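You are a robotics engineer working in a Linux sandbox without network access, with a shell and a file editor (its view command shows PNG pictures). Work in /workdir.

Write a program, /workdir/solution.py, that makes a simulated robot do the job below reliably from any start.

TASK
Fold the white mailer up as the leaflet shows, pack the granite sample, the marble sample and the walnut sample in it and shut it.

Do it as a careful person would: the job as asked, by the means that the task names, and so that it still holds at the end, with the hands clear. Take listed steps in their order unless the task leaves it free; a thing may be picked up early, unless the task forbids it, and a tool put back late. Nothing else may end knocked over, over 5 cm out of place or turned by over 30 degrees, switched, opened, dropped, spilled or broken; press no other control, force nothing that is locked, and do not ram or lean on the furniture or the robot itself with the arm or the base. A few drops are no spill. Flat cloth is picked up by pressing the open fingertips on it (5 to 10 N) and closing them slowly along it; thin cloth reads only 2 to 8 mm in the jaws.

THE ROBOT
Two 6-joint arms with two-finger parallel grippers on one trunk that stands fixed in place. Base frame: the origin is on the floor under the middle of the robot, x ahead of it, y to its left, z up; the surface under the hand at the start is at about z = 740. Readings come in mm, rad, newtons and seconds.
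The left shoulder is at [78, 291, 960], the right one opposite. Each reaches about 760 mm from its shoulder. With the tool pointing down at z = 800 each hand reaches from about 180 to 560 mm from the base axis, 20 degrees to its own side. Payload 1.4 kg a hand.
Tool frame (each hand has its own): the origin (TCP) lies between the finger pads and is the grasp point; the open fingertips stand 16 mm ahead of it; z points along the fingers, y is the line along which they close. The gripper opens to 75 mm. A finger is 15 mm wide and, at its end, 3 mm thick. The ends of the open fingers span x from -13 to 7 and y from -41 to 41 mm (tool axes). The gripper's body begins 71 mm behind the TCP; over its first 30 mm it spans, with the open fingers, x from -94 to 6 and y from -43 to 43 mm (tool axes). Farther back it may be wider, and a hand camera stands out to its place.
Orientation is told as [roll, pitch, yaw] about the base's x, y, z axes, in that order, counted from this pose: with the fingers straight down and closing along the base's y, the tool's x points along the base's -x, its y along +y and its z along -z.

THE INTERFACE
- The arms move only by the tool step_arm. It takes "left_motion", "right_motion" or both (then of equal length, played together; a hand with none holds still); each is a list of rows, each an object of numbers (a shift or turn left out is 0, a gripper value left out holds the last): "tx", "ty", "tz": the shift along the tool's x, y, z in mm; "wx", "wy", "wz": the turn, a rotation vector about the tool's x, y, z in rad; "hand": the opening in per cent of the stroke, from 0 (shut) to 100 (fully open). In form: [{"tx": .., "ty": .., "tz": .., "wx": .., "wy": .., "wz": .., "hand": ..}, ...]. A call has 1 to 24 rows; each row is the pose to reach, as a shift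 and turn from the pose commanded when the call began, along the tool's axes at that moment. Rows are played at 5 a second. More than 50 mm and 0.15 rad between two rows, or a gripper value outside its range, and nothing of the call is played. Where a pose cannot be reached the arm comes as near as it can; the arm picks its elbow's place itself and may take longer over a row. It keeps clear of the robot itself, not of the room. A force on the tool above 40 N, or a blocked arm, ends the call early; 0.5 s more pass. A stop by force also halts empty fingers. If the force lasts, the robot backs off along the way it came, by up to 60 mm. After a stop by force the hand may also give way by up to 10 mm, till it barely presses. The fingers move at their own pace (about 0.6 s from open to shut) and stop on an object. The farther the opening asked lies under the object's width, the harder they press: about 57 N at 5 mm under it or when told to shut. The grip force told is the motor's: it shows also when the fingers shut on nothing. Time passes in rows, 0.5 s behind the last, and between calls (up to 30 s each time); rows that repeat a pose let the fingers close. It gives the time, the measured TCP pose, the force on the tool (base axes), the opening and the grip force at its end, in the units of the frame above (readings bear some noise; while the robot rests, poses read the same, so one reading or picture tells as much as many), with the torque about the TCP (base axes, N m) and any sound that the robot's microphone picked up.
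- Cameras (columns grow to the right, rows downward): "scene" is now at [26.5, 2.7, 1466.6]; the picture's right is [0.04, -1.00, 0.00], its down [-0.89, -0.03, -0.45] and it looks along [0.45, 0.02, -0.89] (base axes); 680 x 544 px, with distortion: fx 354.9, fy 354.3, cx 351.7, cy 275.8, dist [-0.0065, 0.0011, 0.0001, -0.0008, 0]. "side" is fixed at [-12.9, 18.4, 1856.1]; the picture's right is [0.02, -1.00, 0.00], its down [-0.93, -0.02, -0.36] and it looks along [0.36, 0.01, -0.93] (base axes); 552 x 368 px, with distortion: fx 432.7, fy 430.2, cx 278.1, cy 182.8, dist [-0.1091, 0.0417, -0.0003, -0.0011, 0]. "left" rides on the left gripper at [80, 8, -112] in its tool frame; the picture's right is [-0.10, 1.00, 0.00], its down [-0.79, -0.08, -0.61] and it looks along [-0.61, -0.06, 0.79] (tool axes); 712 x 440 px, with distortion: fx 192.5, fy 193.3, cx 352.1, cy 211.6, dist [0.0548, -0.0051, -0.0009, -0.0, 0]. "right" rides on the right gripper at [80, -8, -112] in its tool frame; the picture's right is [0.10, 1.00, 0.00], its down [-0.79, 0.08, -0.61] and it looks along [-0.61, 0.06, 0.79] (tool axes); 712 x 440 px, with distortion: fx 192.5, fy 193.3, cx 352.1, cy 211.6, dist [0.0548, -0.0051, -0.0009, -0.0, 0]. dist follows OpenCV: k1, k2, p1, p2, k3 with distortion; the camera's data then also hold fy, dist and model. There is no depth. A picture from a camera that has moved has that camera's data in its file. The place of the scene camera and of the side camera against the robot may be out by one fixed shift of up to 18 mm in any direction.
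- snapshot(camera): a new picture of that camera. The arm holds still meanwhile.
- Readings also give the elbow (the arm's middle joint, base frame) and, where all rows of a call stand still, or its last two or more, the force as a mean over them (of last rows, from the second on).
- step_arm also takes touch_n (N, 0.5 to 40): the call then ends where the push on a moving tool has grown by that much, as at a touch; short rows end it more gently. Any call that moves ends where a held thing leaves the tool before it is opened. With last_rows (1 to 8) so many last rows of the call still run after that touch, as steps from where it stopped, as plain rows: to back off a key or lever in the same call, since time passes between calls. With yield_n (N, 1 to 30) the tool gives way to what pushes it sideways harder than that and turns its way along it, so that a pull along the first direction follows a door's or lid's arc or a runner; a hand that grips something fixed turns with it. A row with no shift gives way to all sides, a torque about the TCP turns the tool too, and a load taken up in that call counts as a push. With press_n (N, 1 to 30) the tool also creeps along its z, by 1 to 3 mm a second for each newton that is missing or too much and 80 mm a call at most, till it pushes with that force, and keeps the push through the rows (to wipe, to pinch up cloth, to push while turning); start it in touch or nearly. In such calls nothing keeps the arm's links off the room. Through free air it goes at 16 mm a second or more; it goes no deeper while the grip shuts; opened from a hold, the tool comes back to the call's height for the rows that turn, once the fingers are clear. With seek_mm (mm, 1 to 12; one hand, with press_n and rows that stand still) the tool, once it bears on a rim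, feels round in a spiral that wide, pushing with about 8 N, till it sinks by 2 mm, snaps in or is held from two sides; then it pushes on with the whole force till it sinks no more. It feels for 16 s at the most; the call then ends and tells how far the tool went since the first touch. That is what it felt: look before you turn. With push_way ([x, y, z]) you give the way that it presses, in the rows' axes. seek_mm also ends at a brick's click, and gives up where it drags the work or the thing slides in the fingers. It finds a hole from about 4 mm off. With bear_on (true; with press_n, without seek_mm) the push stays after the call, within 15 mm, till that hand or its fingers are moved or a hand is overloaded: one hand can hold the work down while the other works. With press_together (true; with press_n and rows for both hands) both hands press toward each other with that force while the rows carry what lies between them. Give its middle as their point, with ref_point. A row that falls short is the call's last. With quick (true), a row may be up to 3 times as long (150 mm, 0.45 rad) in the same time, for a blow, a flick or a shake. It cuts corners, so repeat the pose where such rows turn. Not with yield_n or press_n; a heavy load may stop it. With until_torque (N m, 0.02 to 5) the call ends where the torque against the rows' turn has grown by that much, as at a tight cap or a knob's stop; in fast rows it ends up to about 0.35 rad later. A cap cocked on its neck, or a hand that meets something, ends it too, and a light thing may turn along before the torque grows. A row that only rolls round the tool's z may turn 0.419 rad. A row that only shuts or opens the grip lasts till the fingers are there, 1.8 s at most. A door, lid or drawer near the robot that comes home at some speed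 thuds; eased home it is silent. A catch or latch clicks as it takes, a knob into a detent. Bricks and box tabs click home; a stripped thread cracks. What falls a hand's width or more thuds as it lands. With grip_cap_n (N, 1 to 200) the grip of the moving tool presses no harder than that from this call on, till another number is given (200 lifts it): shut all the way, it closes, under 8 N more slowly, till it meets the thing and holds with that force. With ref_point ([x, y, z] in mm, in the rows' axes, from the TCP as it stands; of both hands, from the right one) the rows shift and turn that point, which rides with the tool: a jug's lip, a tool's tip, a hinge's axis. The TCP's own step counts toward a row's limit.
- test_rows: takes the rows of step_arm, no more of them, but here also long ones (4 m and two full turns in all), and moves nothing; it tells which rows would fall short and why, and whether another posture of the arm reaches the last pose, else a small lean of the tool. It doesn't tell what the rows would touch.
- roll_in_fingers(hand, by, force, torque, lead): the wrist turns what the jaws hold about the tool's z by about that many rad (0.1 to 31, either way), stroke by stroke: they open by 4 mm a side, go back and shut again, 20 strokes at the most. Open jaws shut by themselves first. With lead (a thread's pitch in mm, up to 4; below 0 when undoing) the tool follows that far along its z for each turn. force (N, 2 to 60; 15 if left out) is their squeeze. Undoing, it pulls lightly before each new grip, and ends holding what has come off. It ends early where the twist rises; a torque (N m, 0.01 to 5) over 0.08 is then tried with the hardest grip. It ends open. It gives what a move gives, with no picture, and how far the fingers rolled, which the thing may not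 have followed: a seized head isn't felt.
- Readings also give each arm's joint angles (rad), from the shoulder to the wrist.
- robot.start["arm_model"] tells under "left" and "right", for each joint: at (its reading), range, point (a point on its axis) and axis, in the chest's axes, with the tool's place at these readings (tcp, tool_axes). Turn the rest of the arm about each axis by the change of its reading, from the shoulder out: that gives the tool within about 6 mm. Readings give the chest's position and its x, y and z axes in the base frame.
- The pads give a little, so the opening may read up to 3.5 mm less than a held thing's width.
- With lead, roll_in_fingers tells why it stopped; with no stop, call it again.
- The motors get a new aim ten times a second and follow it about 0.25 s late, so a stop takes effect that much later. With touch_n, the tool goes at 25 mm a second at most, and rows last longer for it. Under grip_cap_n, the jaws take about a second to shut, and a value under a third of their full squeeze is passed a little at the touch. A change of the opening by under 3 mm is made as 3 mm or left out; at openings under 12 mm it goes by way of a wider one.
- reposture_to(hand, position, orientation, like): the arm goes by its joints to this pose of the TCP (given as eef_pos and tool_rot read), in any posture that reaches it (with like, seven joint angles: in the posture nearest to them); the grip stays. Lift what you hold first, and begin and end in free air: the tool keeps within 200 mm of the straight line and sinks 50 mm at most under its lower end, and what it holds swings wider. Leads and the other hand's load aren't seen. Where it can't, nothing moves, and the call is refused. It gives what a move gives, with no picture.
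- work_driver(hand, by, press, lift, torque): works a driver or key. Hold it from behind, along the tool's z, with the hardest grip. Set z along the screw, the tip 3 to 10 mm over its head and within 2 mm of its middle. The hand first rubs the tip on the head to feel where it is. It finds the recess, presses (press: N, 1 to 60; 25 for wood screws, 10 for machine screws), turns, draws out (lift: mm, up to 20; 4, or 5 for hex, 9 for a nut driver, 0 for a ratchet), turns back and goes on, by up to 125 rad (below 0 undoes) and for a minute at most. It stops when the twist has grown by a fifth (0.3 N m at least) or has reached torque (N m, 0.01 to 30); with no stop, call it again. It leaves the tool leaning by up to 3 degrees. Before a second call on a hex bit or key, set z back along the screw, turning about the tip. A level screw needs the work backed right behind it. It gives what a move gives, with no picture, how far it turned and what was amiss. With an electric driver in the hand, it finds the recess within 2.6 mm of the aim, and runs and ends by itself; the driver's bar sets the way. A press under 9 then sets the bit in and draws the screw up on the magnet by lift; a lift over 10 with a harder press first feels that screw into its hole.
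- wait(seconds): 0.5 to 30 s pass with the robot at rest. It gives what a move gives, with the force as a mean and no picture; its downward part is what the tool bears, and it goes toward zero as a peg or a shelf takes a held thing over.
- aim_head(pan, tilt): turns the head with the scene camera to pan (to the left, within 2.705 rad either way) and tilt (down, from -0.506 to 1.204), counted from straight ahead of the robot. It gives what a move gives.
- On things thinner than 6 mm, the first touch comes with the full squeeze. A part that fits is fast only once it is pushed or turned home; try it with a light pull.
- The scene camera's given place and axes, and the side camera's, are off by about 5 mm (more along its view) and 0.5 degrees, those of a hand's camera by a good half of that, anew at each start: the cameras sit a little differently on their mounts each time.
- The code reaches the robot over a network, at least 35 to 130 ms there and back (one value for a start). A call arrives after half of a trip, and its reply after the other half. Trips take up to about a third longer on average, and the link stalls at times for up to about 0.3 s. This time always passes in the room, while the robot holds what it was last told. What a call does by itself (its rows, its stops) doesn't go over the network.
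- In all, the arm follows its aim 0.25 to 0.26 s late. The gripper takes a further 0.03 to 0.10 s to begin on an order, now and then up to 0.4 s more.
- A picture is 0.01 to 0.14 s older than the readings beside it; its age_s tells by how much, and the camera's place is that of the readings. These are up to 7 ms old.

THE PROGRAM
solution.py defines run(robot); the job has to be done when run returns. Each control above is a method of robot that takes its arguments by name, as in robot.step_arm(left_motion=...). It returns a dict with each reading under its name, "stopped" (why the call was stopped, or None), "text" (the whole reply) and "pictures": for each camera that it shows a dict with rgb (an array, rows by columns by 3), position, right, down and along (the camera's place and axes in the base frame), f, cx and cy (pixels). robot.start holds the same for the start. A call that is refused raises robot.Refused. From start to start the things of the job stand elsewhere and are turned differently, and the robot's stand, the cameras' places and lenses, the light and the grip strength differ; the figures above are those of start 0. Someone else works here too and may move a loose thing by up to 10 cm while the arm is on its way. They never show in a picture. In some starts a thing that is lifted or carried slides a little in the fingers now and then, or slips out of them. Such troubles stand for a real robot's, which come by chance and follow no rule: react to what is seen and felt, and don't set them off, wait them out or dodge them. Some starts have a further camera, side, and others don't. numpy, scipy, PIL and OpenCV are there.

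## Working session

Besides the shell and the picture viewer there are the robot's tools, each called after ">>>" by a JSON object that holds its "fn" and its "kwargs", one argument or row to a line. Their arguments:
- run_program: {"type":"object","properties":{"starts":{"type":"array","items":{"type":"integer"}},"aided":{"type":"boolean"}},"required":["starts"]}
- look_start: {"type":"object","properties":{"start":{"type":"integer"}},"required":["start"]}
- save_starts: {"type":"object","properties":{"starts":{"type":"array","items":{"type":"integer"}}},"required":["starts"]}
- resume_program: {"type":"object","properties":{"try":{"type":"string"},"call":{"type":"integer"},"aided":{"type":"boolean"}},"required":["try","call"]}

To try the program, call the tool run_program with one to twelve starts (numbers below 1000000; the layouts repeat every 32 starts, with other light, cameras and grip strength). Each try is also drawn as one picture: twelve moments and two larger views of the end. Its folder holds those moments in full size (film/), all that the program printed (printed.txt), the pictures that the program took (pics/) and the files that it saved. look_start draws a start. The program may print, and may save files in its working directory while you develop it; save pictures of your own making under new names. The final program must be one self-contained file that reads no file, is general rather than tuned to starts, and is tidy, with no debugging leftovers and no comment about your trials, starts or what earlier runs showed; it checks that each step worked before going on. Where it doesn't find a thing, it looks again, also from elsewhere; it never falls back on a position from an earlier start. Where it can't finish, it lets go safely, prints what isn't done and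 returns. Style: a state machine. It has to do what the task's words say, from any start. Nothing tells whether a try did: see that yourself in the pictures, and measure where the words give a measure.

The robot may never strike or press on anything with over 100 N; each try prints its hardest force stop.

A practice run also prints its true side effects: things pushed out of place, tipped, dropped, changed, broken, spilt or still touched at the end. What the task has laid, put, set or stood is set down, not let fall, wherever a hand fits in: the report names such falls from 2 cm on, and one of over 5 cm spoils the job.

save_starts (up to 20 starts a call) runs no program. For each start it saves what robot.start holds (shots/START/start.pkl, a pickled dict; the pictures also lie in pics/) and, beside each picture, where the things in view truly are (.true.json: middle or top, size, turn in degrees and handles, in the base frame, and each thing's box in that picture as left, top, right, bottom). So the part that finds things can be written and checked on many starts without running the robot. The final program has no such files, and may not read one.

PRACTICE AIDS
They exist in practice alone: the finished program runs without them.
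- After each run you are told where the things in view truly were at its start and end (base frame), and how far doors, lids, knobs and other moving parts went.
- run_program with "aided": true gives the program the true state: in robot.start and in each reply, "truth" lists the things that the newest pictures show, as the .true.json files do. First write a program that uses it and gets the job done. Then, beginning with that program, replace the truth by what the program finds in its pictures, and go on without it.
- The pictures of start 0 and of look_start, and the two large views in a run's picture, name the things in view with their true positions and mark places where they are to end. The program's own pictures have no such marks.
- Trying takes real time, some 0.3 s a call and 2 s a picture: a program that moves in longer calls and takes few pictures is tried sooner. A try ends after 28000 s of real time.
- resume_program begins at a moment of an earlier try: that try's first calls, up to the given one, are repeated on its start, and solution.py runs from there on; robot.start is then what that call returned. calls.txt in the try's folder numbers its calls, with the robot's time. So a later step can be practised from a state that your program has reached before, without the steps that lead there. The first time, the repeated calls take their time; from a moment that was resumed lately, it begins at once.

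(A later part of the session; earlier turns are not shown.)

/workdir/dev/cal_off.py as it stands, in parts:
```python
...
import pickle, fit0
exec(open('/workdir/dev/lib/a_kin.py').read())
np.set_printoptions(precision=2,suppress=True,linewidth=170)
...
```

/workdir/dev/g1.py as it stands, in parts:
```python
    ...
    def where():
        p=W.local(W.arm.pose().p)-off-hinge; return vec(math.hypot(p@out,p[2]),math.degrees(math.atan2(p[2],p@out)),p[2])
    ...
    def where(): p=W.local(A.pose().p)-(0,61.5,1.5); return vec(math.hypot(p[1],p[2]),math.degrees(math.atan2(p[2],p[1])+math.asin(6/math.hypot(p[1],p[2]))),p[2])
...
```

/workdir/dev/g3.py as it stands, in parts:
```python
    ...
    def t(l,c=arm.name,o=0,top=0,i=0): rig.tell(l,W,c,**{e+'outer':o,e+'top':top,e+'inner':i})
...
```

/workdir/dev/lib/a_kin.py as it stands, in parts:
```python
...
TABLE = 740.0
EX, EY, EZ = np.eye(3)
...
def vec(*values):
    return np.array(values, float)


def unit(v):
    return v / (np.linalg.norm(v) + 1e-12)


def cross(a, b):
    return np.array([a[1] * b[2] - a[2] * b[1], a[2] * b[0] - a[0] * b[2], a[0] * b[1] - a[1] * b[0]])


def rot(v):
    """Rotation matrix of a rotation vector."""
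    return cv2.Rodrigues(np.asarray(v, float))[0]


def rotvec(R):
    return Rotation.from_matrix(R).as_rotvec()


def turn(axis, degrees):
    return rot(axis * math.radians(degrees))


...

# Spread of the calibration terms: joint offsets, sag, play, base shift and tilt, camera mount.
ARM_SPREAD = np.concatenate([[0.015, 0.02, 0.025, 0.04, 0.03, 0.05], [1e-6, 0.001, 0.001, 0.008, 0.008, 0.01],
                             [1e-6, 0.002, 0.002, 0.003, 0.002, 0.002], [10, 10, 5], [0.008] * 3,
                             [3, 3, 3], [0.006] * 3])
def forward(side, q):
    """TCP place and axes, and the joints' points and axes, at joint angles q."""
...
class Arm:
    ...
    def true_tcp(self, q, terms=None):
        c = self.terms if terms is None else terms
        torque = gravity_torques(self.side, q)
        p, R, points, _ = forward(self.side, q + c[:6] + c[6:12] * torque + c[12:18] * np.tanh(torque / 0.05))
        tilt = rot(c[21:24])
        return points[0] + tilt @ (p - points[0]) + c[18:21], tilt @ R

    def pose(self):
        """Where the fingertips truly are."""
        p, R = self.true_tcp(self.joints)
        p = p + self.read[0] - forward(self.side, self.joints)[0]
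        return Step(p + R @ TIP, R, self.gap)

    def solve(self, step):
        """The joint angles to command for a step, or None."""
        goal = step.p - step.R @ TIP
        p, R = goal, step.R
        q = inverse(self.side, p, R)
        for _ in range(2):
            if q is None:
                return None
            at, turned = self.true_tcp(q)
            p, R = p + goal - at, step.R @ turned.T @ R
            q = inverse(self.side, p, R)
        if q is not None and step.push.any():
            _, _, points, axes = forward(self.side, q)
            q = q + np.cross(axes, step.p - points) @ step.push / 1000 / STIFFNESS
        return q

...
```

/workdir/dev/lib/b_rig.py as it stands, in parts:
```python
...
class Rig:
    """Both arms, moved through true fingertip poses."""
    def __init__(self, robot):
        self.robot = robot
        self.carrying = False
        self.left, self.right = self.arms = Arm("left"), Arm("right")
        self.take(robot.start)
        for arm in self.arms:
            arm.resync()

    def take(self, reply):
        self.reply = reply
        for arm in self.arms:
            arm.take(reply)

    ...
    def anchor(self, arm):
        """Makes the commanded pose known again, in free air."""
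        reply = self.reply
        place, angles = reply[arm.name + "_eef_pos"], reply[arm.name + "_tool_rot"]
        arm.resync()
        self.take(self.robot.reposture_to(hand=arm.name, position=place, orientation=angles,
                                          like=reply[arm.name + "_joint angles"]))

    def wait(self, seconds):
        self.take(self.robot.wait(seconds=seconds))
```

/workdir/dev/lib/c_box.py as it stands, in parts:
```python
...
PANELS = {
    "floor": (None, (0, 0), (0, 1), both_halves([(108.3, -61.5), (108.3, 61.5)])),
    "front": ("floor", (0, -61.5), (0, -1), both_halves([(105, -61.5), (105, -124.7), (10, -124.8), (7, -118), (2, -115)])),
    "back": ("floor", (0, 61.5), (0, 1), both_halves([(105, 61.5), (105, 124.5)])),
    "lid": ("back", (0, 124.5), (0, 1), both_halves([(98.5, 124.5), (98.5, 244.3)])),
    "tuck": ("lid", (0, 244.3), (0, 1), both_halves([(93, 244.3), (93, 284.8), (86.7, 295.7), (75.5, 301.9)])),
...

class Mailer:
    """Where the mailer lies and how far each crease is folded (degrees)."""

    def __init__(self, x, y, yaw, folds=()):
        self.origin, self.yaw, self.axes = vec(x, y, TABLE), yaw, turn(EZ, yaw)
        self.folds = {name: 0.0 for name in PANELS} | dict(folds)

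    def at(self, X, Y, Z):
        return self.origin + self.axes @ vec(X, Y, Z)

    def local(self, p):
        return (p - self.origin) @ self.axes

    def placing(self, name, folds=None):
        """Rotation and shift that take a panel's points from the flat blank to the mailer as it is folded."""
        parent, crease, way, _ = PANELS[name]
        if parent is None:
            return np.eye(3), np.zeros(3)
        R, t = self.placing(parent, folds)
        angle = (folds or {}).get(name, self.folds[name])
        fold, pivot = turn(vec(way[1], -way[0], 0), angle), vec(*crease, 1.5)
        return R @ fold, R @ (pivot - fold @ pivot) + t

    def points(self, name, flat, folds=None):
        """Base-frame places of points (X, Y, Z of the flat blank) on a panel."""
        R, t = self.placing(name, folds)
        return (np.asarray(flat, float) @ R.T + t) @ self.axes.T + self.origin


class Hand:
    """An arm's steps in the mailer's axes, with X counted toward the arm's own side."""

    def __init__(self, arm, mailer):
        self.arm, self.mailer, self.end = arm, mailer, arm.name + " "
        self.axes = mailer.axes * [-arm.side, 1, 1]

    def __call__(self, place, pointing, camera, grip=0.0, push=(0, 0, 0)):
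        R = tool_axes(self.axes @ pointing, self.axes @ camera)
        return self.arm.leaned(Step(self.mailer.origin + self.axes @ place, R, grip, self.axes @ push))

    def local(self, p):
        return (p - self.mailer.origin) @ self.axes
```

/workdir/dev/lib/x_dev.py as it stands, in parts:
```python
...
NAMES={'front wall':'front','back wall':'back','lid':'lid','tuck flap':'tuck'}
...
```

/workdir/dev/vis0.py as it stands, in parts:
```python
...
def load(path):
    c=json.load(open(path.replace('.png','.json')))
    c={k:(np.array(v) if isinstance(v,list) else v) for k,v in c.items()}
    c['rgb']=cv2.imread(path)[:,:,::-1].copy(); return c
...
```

View /workdir/view/a.png

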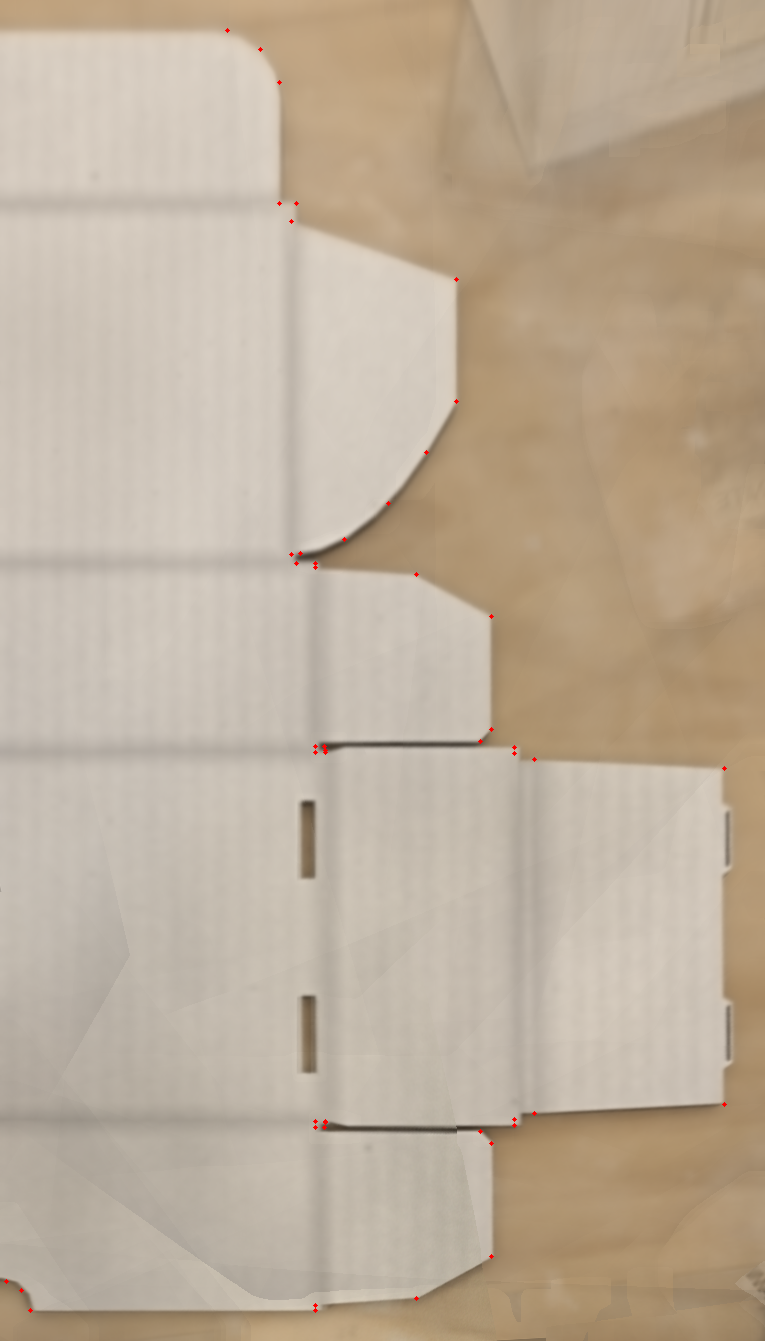

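```bash
cd /workdir/dev; mkdir -p old/lib1; cp lib/*.py old/lib1/; python3 - <<'E'
s=open('lib/c_box.py').read()
i=s.index("class Mailer:"); j=s.index("class Hand:")
s=s[:i]+'''NAMES = list(PANELS)
CREASES = np.array([(*PANELS[name][1], 1.5) for name in NAMES])
CREASE_AXES = np.array([(PANELS[name][2][1], -PANELS[name][2][0], 0.0) for name in NAMES])


def rides_on(name, other):
    return name is not None and (name == other or rides_on(PANELS[name][0], other))


RIDES_ON = np.array([[rides_on(name, other) for other in NAMES] for name in NAMES])
PANEL_MAP = np.full((900, 1000), -1, np.int32)
for index, name in enumerate(NAMES):
    corners = np.round((np.array(PANELS[name][3]) + [250, 135]) * 2).astype(np.int32)
    cv2.fillPoly(PANEL_MAP, [corners], index)


def panel_at(flat):
    """The index of the panel at points of the flat blank, or -1."""
    cells = np.clip((flat[..., :2] + [250, 135]) * 2 + 0.5, 0, [999, 899]).astype(int)
    return PANEL_MAP[cells[..., 1], cells[..., 0]]


def panel_edges(spacing=6.0):
    """Points along all panels' edges: the panel, the place, the outward way, and whether the card is cut there."""
    rows = []
    for index, name in enumerate(NAMES):
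        corners = np.array([(x, y, 1.5) for x, y in PANELS[name][3]])
        for a, b in zip(corners, np.roll(corners, -1, 0)):
            count = int(np.linalg.norm(b - a) / spacing - 0.3)
            for k in range(count):
                p, out = a + (b - a) * (k + 0.5) / count, cross(unit(b - a), EZ)
                out = out if panel_at(p - 2 * out) == index else -out
                other = int(panel_at(p + 1.2 * out))
                crease = other >= 0 and (PANELS[name][0] == NAMES[other] or PANELS[NAMES[other]][0] == name)
                if not (abs(p[0]) > 240 and 19 < abs(p[1]) < 46):
                    rows.append((index, p, out, not crease))
    return [np.array(column) for column in zip(*rows)]


EDGE_PANEL, EDGE_PLACE, EDGE_OUT, EDGE_CUT = panel_edges()


class Mailer:
    """Where the mailer lies (x, y, yaw in degrees) and how far each crease is folded (degrees)."""

    def __init__(self, x, y, yaw, folds=()):
        self.pose = vec(x, y, yaw)
        self.folds = {name: 0.0 for name in NAMES} | dict(folds)

    @property
    def origin(self):
        return vec(*self.pose[:2], TABLE)

    @property
    def axes(self):
        return turn(EZ, self.pose[2])

    def at(self, X, Y, Z):
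        return self.origin + self.axes @ vec(X, Y, Z)

    def local(self, p):
        return (p - self.origin) @ self.axes

    def changed(self, folds=()):
        return Mailer(*self.pose, self.folds | dict(folds))

    def frames(self):
        """For each panel, the rotation and shift that take its points from the flat blank to the base frame."""
        turns, shifts = [self.axes], [self.origin]
        for name, crease, axis in list(zip(NAMES, CREASES, CREASE_AXES))[1:]:
            parent, fold = NAMES.index(PANELS[name][0]), turn(axis, self.folds[name])
            turns.append(turns[parent] @ fold)
            shifts.append(turns[parent] @ (crease - fold @ crease) + shifts[parent])
        return np.array(turns), np.array(shifts)

    def points(self, name, flat):
        """Base-frame places of points (X, Y, Z of the flat blank) on a panel."""
        turns, shifts = self.frames()
        return np.asarray(flat, float) @ turns[NAMES.index(name)].T + shifts[NAMES.index(name)]

    def distance_from(self, other):
        """The farthest that a corner of the floor lies from where the other mailer has it."""
        return max(np.linalg.norm(self.at(X, Y, 0) - other.at(X, Y, 0)) for X in (-108, 108) for Y in (-61, 61))


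'''+s[j:]
open('lib/c_box.py','w').write(s)
s=open('lib/a_kin.py').read()
s=s.replace('''    def solve(self''','''    def spheres(self):
        """Centres and radii of spheres that cover the arm; the last three cover its camera."""
        tips, points = self.pose(), forward(self.side, self.joints)[2]
        fingers = [(x, way * (self.gap / 2 + r / 3), -back, r) for x, back, r in FINGER_SPHERES for way in (-1, 1)]
        hand = np.array(fingers + HAND_SPHERES)
        along = np.linspace(0, 1, 6)[:, None]
        links = np.vstack([points[1] + (points[2] - points[1]) * along, points[2] + (points[3] - points[2]) * along,
                           points[4]])
        return np.vstack([links, tips.p + hand[:, :3] @ tips.R.T]), np.concatenate([np.full(13, 54.0), hand[:, 3]])

    def solve(self''')
s=s.replace('''
# Spread of the''','''
# Spheres that cover a finger (x, mm behind the tip, radius) and the rest of the hand (x, y, z from the tips, radius).
FINGER_SPHERES = [(0, 5, 9), (-6, 18, 14), (-4, 34, 14), (-22, 34, 14), (-6, 52, 17), (-34, 52, 18), (-10, 72, 21),
                  (-44, 72, 24), (-74, 72, 22)]
HAND_SPHERES = [(-22, -26, -100, 34), (-22, 26, -100, 34), (-68, -26, -100, 34), (-68, 26, -100, 34),
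                (-44, 0, -140, 45), (-44, 0, -185, 50), (20, 0, -140, 16), (50, 0, -138, 16), (80, 0, -132, 30)]

# Spread of the''')
open('lib/a_kin.py','w').write(s)
E
cat > lib/d_see.py <<'E'


# ---------------------------------------------------------------- pictures

HEAD_SPREAD = vec(12, 12, 12, 0.01, 0.01, 0.01)


class Picture:
    """A picture, with its camera where the calibration puts it."""

    def __init__(self, data, rig, arm=None):
        self.rgb, self.arm = np.ascontiguousarray(data["rgb"]), arm
        self.focus, self.centre = vec(data["f"], data.get("fy", data["f"])), vec(data["cx"], data["cy"])
        self.lens = vec(*data.get("dist", [0.0] * 5))
        self.given = vec(*data["position"]), vec(data["right"], data["down"], data["along"]).T
        self.terms, self.spread = (arm.terms, ARM_SPREAD) if arm else (rig.head_terms, HEAD_SPREAD)
        self.joints = arm.joints if arm else None
        spheres = [[part[:-3] if other is arm else part for part in other.spheres()] for other in rig.arms]
        self.spheres = [np.concatenate(parts) for parts in zip(*spheres)]
        logs = cv2.GaussianBlur(np.log(self.rgb.astype(np.float32) + 8), (0, 0), 0.7)
        self.white, self.bright = 1.3 * logs[..., 2] - logs[..., 0], logs[..., 2]
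        self.place, self.axes = self.camera()

    def camera(self):
        place, axes = self.given
        if not self.arm:
            return place + self.terms[:3], axes @ rot(self.terms[3:])
        p, R = forward(self.arm.side, self.joints)[:2]
        true_p, true_R = self.arm.true_tcp(self.joints)
        return true_p + true_R @ ((place - p) @ R + self.terms[24:27]), true_R @ rot(self.terms[27:]) @ R.T @ axes

    def project(self, points):
        d = (points - self.place) @ self.axes
        depth = np.maximum(d[..., 2], 1)
        x, y = d[..., 0] / depth, d[..., 1] / depth
        k1, k2, p1, p2, k3 = self.lens
        r2 = np.minimum(x * x + y * y, 6)
        grow = 1 + r2 * (k1 + r2 * (k2 + r2 * k3))
        bent = np.stack([x * grow + 2 * p1 * x * y + p2 * (r2 + 2 * x * x),
                         y * grow + p1 * (r2 + 2 * y * y) + 2 * p2 * x * y], -1)
        return bent * self.focus + self.centre

    def framed(self, points):
        pixels = self.project(points)
        inside = (pixels > 3).all(-1) & (pixels < vec(*self.rgb.shape[1::-1]) - 4).all(-1)
        return inside & ((points - self.place) @ self.axes[:, 2] > 30)

    def shows(self, points):
        """Which points are in the picture and not behind an arm."""
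        rays = points - self.place
        lengths = np.linalg.norm(rays, axis=-1, keepdims=True)
        centres, radii = self.spheres[0] - self.place, self.spheres[1]
        along = rays / lengths @ centres.T
        behind = ((centres ** 2).sum(1) - along ** 2 < radii ** 2) & (along > 0) & (along < lengths)
        return self.framed(points) & ~behind.any(-1)

    def look_up(self, image, pixels):
        return map_coordinates(image, [pixels[..., 1], pixels[..., 0]], order=1, mode="nearest")

    def from_above(self, image, points):
        """An image resampled at a grid of base-frame points."""
        pixels = self.project(points).astype(np.float32)
        return cv2.remap(image, pixels[..., 0], pixels[..., 1], cv2.INTER_LINEAR, borderMode=cv2.BORDER_REPLICATE)

    def across(self, points, outward, along):
        """For edge points: their pixels, the edge's normal there, and the pixels gained along it for each mm moved."""
        pixels = self.project(points)
        slopes = np.stack([self.project(points + 0.1 * axis) - pixels for axis in np.eye(3)], -1) * 10
        way = np.einsum("nij,nj->ni", slopes, along)
        normals = way[:, ::-1] * [1, -1] / (np.linalg.norm(way, axis=1, keepdims=True) + 1e-9)
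        gains = np.einsum("ni,nij->nj", normals, slopes)
        signs = np.sign((gains * outward).sum(1))[:, None]
        return pixels, normals * signs, gains * signs


def card_depth(frames, eye, points):
    """For each panel and point: how far along the way from the eye to that point the panel lies (1 at the point)."""
    turns, shifts = frames
    eyes = np.einsum("kij,ki->kj", turns, eye - shifts)
    rays = (points - eye) @ turns
    depth = (1.5 - eyes[:, 2:]) / np.where(np.abs(rays[..., 2]) < 1e-6, 1e-6, rays[..., 2])
    met = panel_at(eyes[:, None] + depth[..., None] * rays) == np.arange(len(NAMES))[:, None]
    return np.where(met & (depth > 0), depth, np.inf)


class Edges:
    """The mailer's edges that a picture should show: white against the bench, or a dark cut in front of more card."""

    def __init__(self, picture, mailer, chosen=slice(None)):
        self.picture, self.frames = picture, mailer.frames()
        panels, cut, eye = EDGE_PANEL[chosen], EDGE_CUT[chosen], picture.place
        turns = self.frames[0][panels]
        middle = np.einsum("nij,nj->ni", turns, EDGE_PLACE[chosen]) + self.frames[1][panels]
        out, up = np.einsum("nij,nj->ni", turns, EDGE_OUT[chosen]), turns[:, :, 2]
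        along, distance = np.cross(up, out), np.linalg.norm(middle - eye, axis=1)
        ray, pixel = (middle - eye) / distance[:, None], distance / picture.focus[0]
        aside = np.cross(ray, along)
        aside *= (np.sign((aside * out).sum(1)) / (np.linalg.norm(aside, axis=1) + 1e-9))[:, None]
        facing, band = -(ray * up).sum(1), -3 * (ray * out).sum(1) / pixel

        depth = card_depth(self.frames, eye, middle)
        depth[panels, np.arange(len(panels))] = np.inf
        probe = aside * (1.5 + 1.6 * pixel)[:, None]
        inner, outer = (card_depth(self.frames, eye, middle + way * probe).min(0) for way in (-1, 1))
        clear = (np.minimum(depth.min(0), outer + 0.02) > 1 - 1.5 / distance) & picture.shows(middle)
        step = np.isfinite(inner) & ~np.isfinite(outer) & (np.abs(facing) > 0.2)
        ridge = np.isfinite(inner) & np.isfinite(outer) & cut & (band > 0.5)
        rim = np.where(cut[:, None], up * np.sign(facing)[:, None], aside) * 1.5

        keep = clear & (step | ridge)
        self.panels, self.ridge, self.band = panels[keep], ridge[keep], band[keep]
        self.points = (middle + rim * step[:, None])[keep]
        self.pixels, self.normals, self.gains = picture.across(self.points, aside[keep], along[keep])

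    def responses(self, reach):
        """Offsets (pixels) across the edges, and how much like its edge the picture looks at each."""
        offsets = np.arange(-reach, reach + 0.01, 0.5)
        pixels = self.pixels[:, None] + offsets[:, None] * self.normals[:, None]
        picture, found = self.picture, np.zeros(pixels.shape[:2])
        at, apart = pixels[~self.ridge], self.normals[~self.ridge, None] * 1.2
        found[~self.ridge] = picture.look_up(picture.white, at - apart) - picture.look_up(picture.white, at + apart)
        at, apart = pixels[self.ridge], (self.normals * (self.band / 2 + 1.4)[:, None])[self.ridge, None]
        sides = np.minimum(picture.look_up(picture.bright, at - apart), picture.look_up(picture.bright, at + apart))
        found[self.ridge] = sides - picture.look_up(picture.bright, at)
        return offsets, found

    def measure(self, reach):
        """How far (pixels) each edge lies from where it should, and whether it was found."""
        offsets, found = self.responses(reach + 0.5)
        peaks = (found[:, 1:-1] >= found[:, :-2]) & (found[:, 1:-1] > found[:, 2:])
        worth = np.minimum(found, 0.22 + 0.15 * found)[:, 1:-1] * peaks * np.exp(-0.4 * (offsets[1:-1] / reach) ** 2)
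        best, rows = worth.argmax(1) + 1, np.arange(len(found))
        before, top, after = (found[rows, best + k] for k in (-1, 0, 1))
        finer = 0.25 * (before - after) / np.minimum(before - 2 * top + after, -1e-6)
        return offsets[best] + np.clip(finer, -0.5, 0.5), (worth.max(1, initial=0) > 0) & (top > 0.06)

    def slopes(self, mailer, folds):
        """Pixels gained across each edge for the mailer's pose and folds, and for the camera's place and turn."""
        turns, shifts = self.frames
        columns = [self.gains[:, 0], self.gains[:, 1],
                   np.radians(np.cross(self.points - mailer.origin, self.gains)[:, 2])]
        for k in map(NAMES.index, folds):
            lever = np.cross(self.points - turns[k] @ CREASES[k] - shifts[k], self.gains)
            columns.append(np.radians(lever @ turns[k] @ CREASE_AXES[k]) * RIDES_ON[self.panels, k])
        camera = np.hstack([self.gains, np.cross(self.points - self.picture.place, self.gains)])
        return np.array(columns).T, -camera


def fit(pictures, mailer, folds, spread, camera_spread, reaches):
    """Moves the mailer, the named folds and the cameras till the edges lie on those in the pictures.

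    The spreads tell how far each may be off. Gives the fit's information matrix."""
    size = 3 + len(folds)
    prior = np.diag(np.concatenate([spread, np.tile(camera_spread, len(pictures))]) ** -2.0)
    moved = np.zeros(len(prior))
    for reach in reaches:
        rows, offsets = [], []
        for n, picture in enumerate(pictures):
            edges = Edges(picture, mailer)
            offset, found = edges.measure(reach)
            row = np.zeros((len(found), len(prior)))
            row[:, :size], row[:, size + 6 * n:size + 6 * n + 6] = edges.slopes(mailer, folds)
            rows.append(row[found])
            offsets.append(offset[found])
        rows, offsets, change = np.vstack(rows), np.concatenate(offsets), np.zeros(len(prior))
        for k in range(6):
            width = max(0.6, reach / (2 + k))
            weights = 1 / (1 + ((offsets - rows @ change) / width) ** 2) ** 2 / max(1, width) ** 2
            information = rows.T @ (rows * weights[:, None]) + prior
            change = np.linalg.solve(information, rows.T @ (weights * offsets) - prior @ moved)
        moved += change
        mailer.pose += change[:3]
        for name, degrees in zip(folds, change[3:size]):
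            mailer.folds[name] += degrees
        for picture, own in zip(pictures, change[size:].reshape(-1, 6)):
            picture.place, picture.axes = picture.place + own[:3], rot(own[3:]) @ picture.axes
    return information


def support(pictures, mailer, chosen=slice(None), reach=1.5):
    """How many of the mailer's edge points are found where they should be, and how many should be seen."""
    found = [Edges(picture, mailer, chosen).measure(reach)[1] for picture in pictures]
    return sum(hits.sum() for hits in found), sum(len(hits) for hits in found)


def table_grid(xs, ys, z=TABLE):
    return np.stack([*np.meshgrid(xs, ys, indexing="ij"), np.full((len(xs), len(ys)), z)], -1)


def search_mailer(picture, mailer, yaws):
    """Mailers, folded like this one, that best match the white shape in a picture from the head; the best first."""
    xs, ys, half = np.arange(-150, 1100, 5.0), np.arange(-750, 750, 5.0), 76
    grid = table_grid(xs, ys)
    white = picture.from_above(cv2.GaussianBlur(picture.white, (0, 0), 0.7), grid)
    seen = picture.shows(grid).astype(np.float32)
    slopes = [cv2.Sobel(white, cv2.CV_32F, *order, scale=0.25) for order in ((0, 1), (1, 0))]
    scale = cv2.erode(seen, np.ones((3, 3))) / (np.hypot(*slopes) + 0.12)
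    slopes, matches = [slope * scale for slope in slopes], []
    around = np.arange(-half, half + 1) * 5.0
    for yaw in yaws:
        tried = Mailer(*mailer.pose[:2], yaw, mailer.folds)
        patch = table_grid(around + tried.pose[0], around + tried.pose[1]).reshape(-1, 3)
        shape = np.isfinite(card_depth(tried.frames(), picture.place, patch).min(0)).reshape(2 * half + 1, -1)
        shape = cv2.GaussianBlur(shape.astype(np.float32), (0, 0), 0.9)
        score = sum(cv2.matchTemplate(slope, cv2.Sobel(shape, cv2.CV_32F, *order), cv2.TM_CCORR)
                    for slope, order in zip(slopes, ((0, 1), (1, 0))))
        i, j = np.unravel_index(score.argmax(), score.shape)
        matches.append((score[i, j], Mailer(xs[i + half], ys[j + half], yaw, mailer.folds)))
    return [match for _, match in sorted(matches, key=lambda pair: -pair[0])]


# ---------------------------------------------------------------- calibration

class Calibration:
    """Finds the errors of the arms and cameras from pictures of the flat blank."""

    def __init__(self):
        self.sightings = []

    def add(self, picture, blank):
        """Takes in a picture, if the blank's edges are well found in it."""
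        known = sum(other.terms is picture.terms for other, *_ in self.sightings)
        tries = [np.zeros(3)] + [way * axis for axis in np.eye(3) * 0.05 for way in (-1, 1)] * (known < 3)
        for nudge in tries:
            picture.place, picture.axes = picture.camera()
            picture.axes = picture.axes @ rot(nudge)
            spread = vec(15, 15, 15, 0.07, 0.07, 0.07)
            information = fit([picture], blank.changed(), [], [1e-3] * 3, spread, (24, 16, 10, 6, 4, 2.5, 2, 2)[-8 if known < 3 else -6:])
            found, expected = support([picture], blank)
            if found > max(60, 0.7 * expected):
                noise = np.linalg.inv(information[3:, 3:]) + np.diag([0.5 ** 2] * 3 + [0.002 ** 2] * 3)
                seen = blank.local(picture.place), blank.axes.T @ picture.axes
                sighting = picture, blank, seen, np.linalg.cholesky(np.linalg.inv(noise)).T
                self.sightings.append((*sighting, self.slopes(*sighting)))
                self.solve()
                return True
        return False

    @staticmethod
    def misfit(picture, blank, seen, weights):
        place, axes = picture.camera()
        return weights @ np.concatenate([place - blank.at(*seen[0]), rotvec(axes @ (blank.axes @ seen[1]).T)])

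    def slopes(self, picture, blank, *rest):
        """The arrays of unknowns that bear on a sighting, their spreads, and its misfit's slopes for them."""
        now, blocks = self.misfit(picture, blank, *rest), []
        for values, spread in ((picture.terms, picture.spread), (blank.pose, vec(1e3, 1e3, 1e3))):
            columns = []
            for k, step in enumerate(np.minimum(spread / 100, 0.05)):
                values[k] += step
                columns.append((self.misfit(picture, blank, *rest) - now) / step)
                values[k] -= step
            blocks.append((values, spread, np.array(columns).T))
        return blocks

    def solve(self):
        blocks = {id(values): (values, spread) for *_, own in self.sightings for values, spread, _ in own}
        starts = dict(zip(blocks, np.cumsum([0] + [len(values) for values, _ in blocks.values()])))
        spread = np.concatenate([spread for _, spread in blocks.values()])
        for k in range(4):
            normal = np.eye(len(spread))
            pull = np.concatenate([values for values, _ in blocks.values()]) / spread * (spread < 1e3)
            for *sighting, own in self.sightings:
                misfit, row = self.misfit(*sighting), np.zeros((6, len(spread)))
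                for values, scale, slopes in own:
                    row[:, starts[id(values)]:starts[id(values)] + len(values)] = slopes * scale
                weight = 1 / (1 + misfit @ misfit / 30) if k else 1
                normal += weight * row.T @ row
                pull += weight * row.T @ misfit
            change = np.linalg.solve(normal, -pull) * spread
            for key, (values, _) in blocks.items():
                values += change[starts[key]:starts[key] + len(values)]
E
python3 - <<'E'
s=open('/workdir/dev/lib/b_rig.py').read()
s=s.replace("        self.carrying = False\n","        self.carrying = False\n        self.head_terms = np.zeros(6)\n")
s=s.replace('''    def wait(self''','''    def picture(self, arm=None):
        camera = arm.name if arm else "scene"
        return Picture(self.robot.snapshot(camera=camera)["pictures"][camera], self, arm)

    def wait(self''')
open('/workdir/dev/lib/b_rig.py','w').write(s)
E
cat > L.py <<'E'
# load the library for offline work
import glob,pickle,time,json,sys
for f in sorted(glob.glob('/workdir/dev/lib/[a-w]_*.py')): exec(compile(open(f).read(),f,'exec'))
np.set_printoptions(precision=2,suppress=True,linewidth=170)
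class Rob:
    def __init__(s,st): s.start=st
def pic_of(rig,e):
    d=dict(e['pic']); d['rgb']=cv2.imdecode(d['png'],1)[:,:,::-1]; rig.take(e['read'])
    return Picture(d,rig,getattr(rig,e['cam'],None))
def draw(p,m,sc=2,reach=1.5):
    im=cv2.resize(p.rgb[:,:,::-1],None,fx=sc,fy=sc,interpolation=cv2.INTER_CUBIC); e=Edges(p,m); o,f=e.measure(reach)
    for uv,ok,r in zip(e.pixels,f,e.ridge): cv2.circle(im,tuple(((uv+.5)*sc-.5).round().astype(int).tolist()),1,((255,120,0) if r else (0,200,0)) if ok else (0,0,255),-1)
    return im
def sheet(ims,cols,name='a'):
    h=max(i.shape[0] for i in ims); w=max(i.shape[1] for i in ims)
    ims=[cv2.copyMakeBorder(i,0,h-i.shape[0],0,w-i.shape[1],0) for i in ims]; cols=min(cols,len(ims))
    while len(ims)%cols: ims.append(ims[0]*0)
    cv2.imwrite(f'/workdir/view/{name}.png',np.vstack([np.hstack(ims[i:i+cols]) for i in range(0,len(ims),cols)]))
def start(s): return pickle.load(open(f'/workdir/shots/{s}/start.pkl','rb'))
def start_truth(s):
    T=json.load(open(glob.glob(f'/workdir/shots/{s}/pics/*scene.true.json')[0])); T=T if isinstance(T,list) else T.get('things',T)
    return {t['name']:t for t in T}
E
cat > /tmp/t.py <<'E'
exec(open('/workdir/dev/L.py').read())
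print(len(EDGE_CUT),EDGE_CUT.sum())
for s in range(22):
    st=start(s); rig=Rig(Rob(st)); p=Picture(st['pictures']['scene'],rig); t=time.time()
    m=search_mailer(p,Mailer(420,0,0),range(-180,180,3))[0]; t1=time.time()-t
    fit([p],m,[],[10,10,5],[.1,.1,8,.006,.006,1e-4],(4,3,2,2)); T=start_truth(s)['white mailer']
    print(s,m.pose-[*T['centre'][:2],T['yaw']],support([p],m),round(t1,1),round(time.time()-t-t1,2))
E
python3 /tmp/t.py
```

```text
964 318
0 [-9.68  2.72  0.09] (np.int64(222), 228) 4.2 0.03
1 [-3.06 -8.26 -0.4 ] (np.int64(250), 252) 3.6 0.03
2 [12.5   7.64 -0.28] (np.int64(129), 131) 4.0 0.03
3 [-1.3  13.07 -0.34] (np.int64(145), 181) 3.9 0.06
4 [-9.32 -6.28 -0.11] (np.int64(191), 193) 3.8 0.03
5 [ 5.    4.7  -0.31] (np.int64(186), 191) 3.8 0.03
6 [12.99  1.91  0.63] (np.int64(162), 165) 3.8 0.03
7 [ 3.45  6.93 -0.33] (np.int64(182), 183) 4.3 0.03
8 [-4.4 -8.9 -0.1] (np.int64(202), 212) 4.6 0.03
9 [-1.04 -6.59  0.11] (np.int64(170), 171) 4.4 0.03
10 [-7.89  0.46 -0.5 ] (np.int64(146), 196) 3.9 0.04
11 [-4.28  7.33 -0.04] (np.int64(180), 187) 4.1 0.03
12 [-1.7  -3.34  0.15] (np.int64(140), 144) 3.8 0.03
13 [ 2.76 -6.37 -0.46] (np.int64(251), 252) 4.1 0.03
14 [ 4.22  3.07 -0.12] (np.int64(169), 209) 3.7 0.03
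15 [-9.3   0.25  0.7 ] (np.int64(172), 179) 3.8 0.03
16 [-6.08 -3.71  0.06] (np.int64(198), 198) 3.7 0.03
17 [-11.25   6.17  -0.04] (np.int64(160), 162) 3.9 0.03
18 [11.68 -2.68 -0.07] (np.int64(154), 155) 3.7 0.03
19 [12.84 11.02 -0.28] (np.int64(138), 176) 4.0 0.03
20 [-2.77 -2.59  0.11] (np.int64(165), 171) 4.1 0.03
21 [-0.32  4.41  0.26] (np.int64(149), 156) 4.1 0.03
```

```bash
cd /workdir; ls; ls dev dev/lib; wc -l dev/lib/*.py dev/g*.py
```

```text
__pycache__
dev
pics
runs
shots
solution.py
start0
view
dev:
L.py
base0.py
cal_off.py
cmd.py
exp_base.py
f1.py
f10.py
f2.py
f3.py
f4.py
f5.py
f6.py
f7.py
f8.py
f9.py
fing.py
fit0.py
fit1.py
fit2.py
fits0.pkl
g0.py
g1.py
g2.py
g3.py
g4.py
ik0.py
k2.py
keep.py
kin0.py
lib
mk.sh
off.py
old
show.py
stiff.py
tab.py
vis0.py
x_cmd.py

dev/lib:
a_kin.py
b_rig.py
c_box.py
d_see.py
x_cal.py
x_dev.py
  229 dev/lib/a_kin.py
  128 dev/lib/b_rig.py
  136 dev/lib/c_box.py
  272 dev/lib/d_see.py
    1 dev/lib/x_cal.py
   49 dev/lib/x_dev.py
   16 dev/g0.py
   81 dev/g1.py
   38 dev/g2.py
   28 dev/g3.py
   56 dev/g4.py
 1034 total
```

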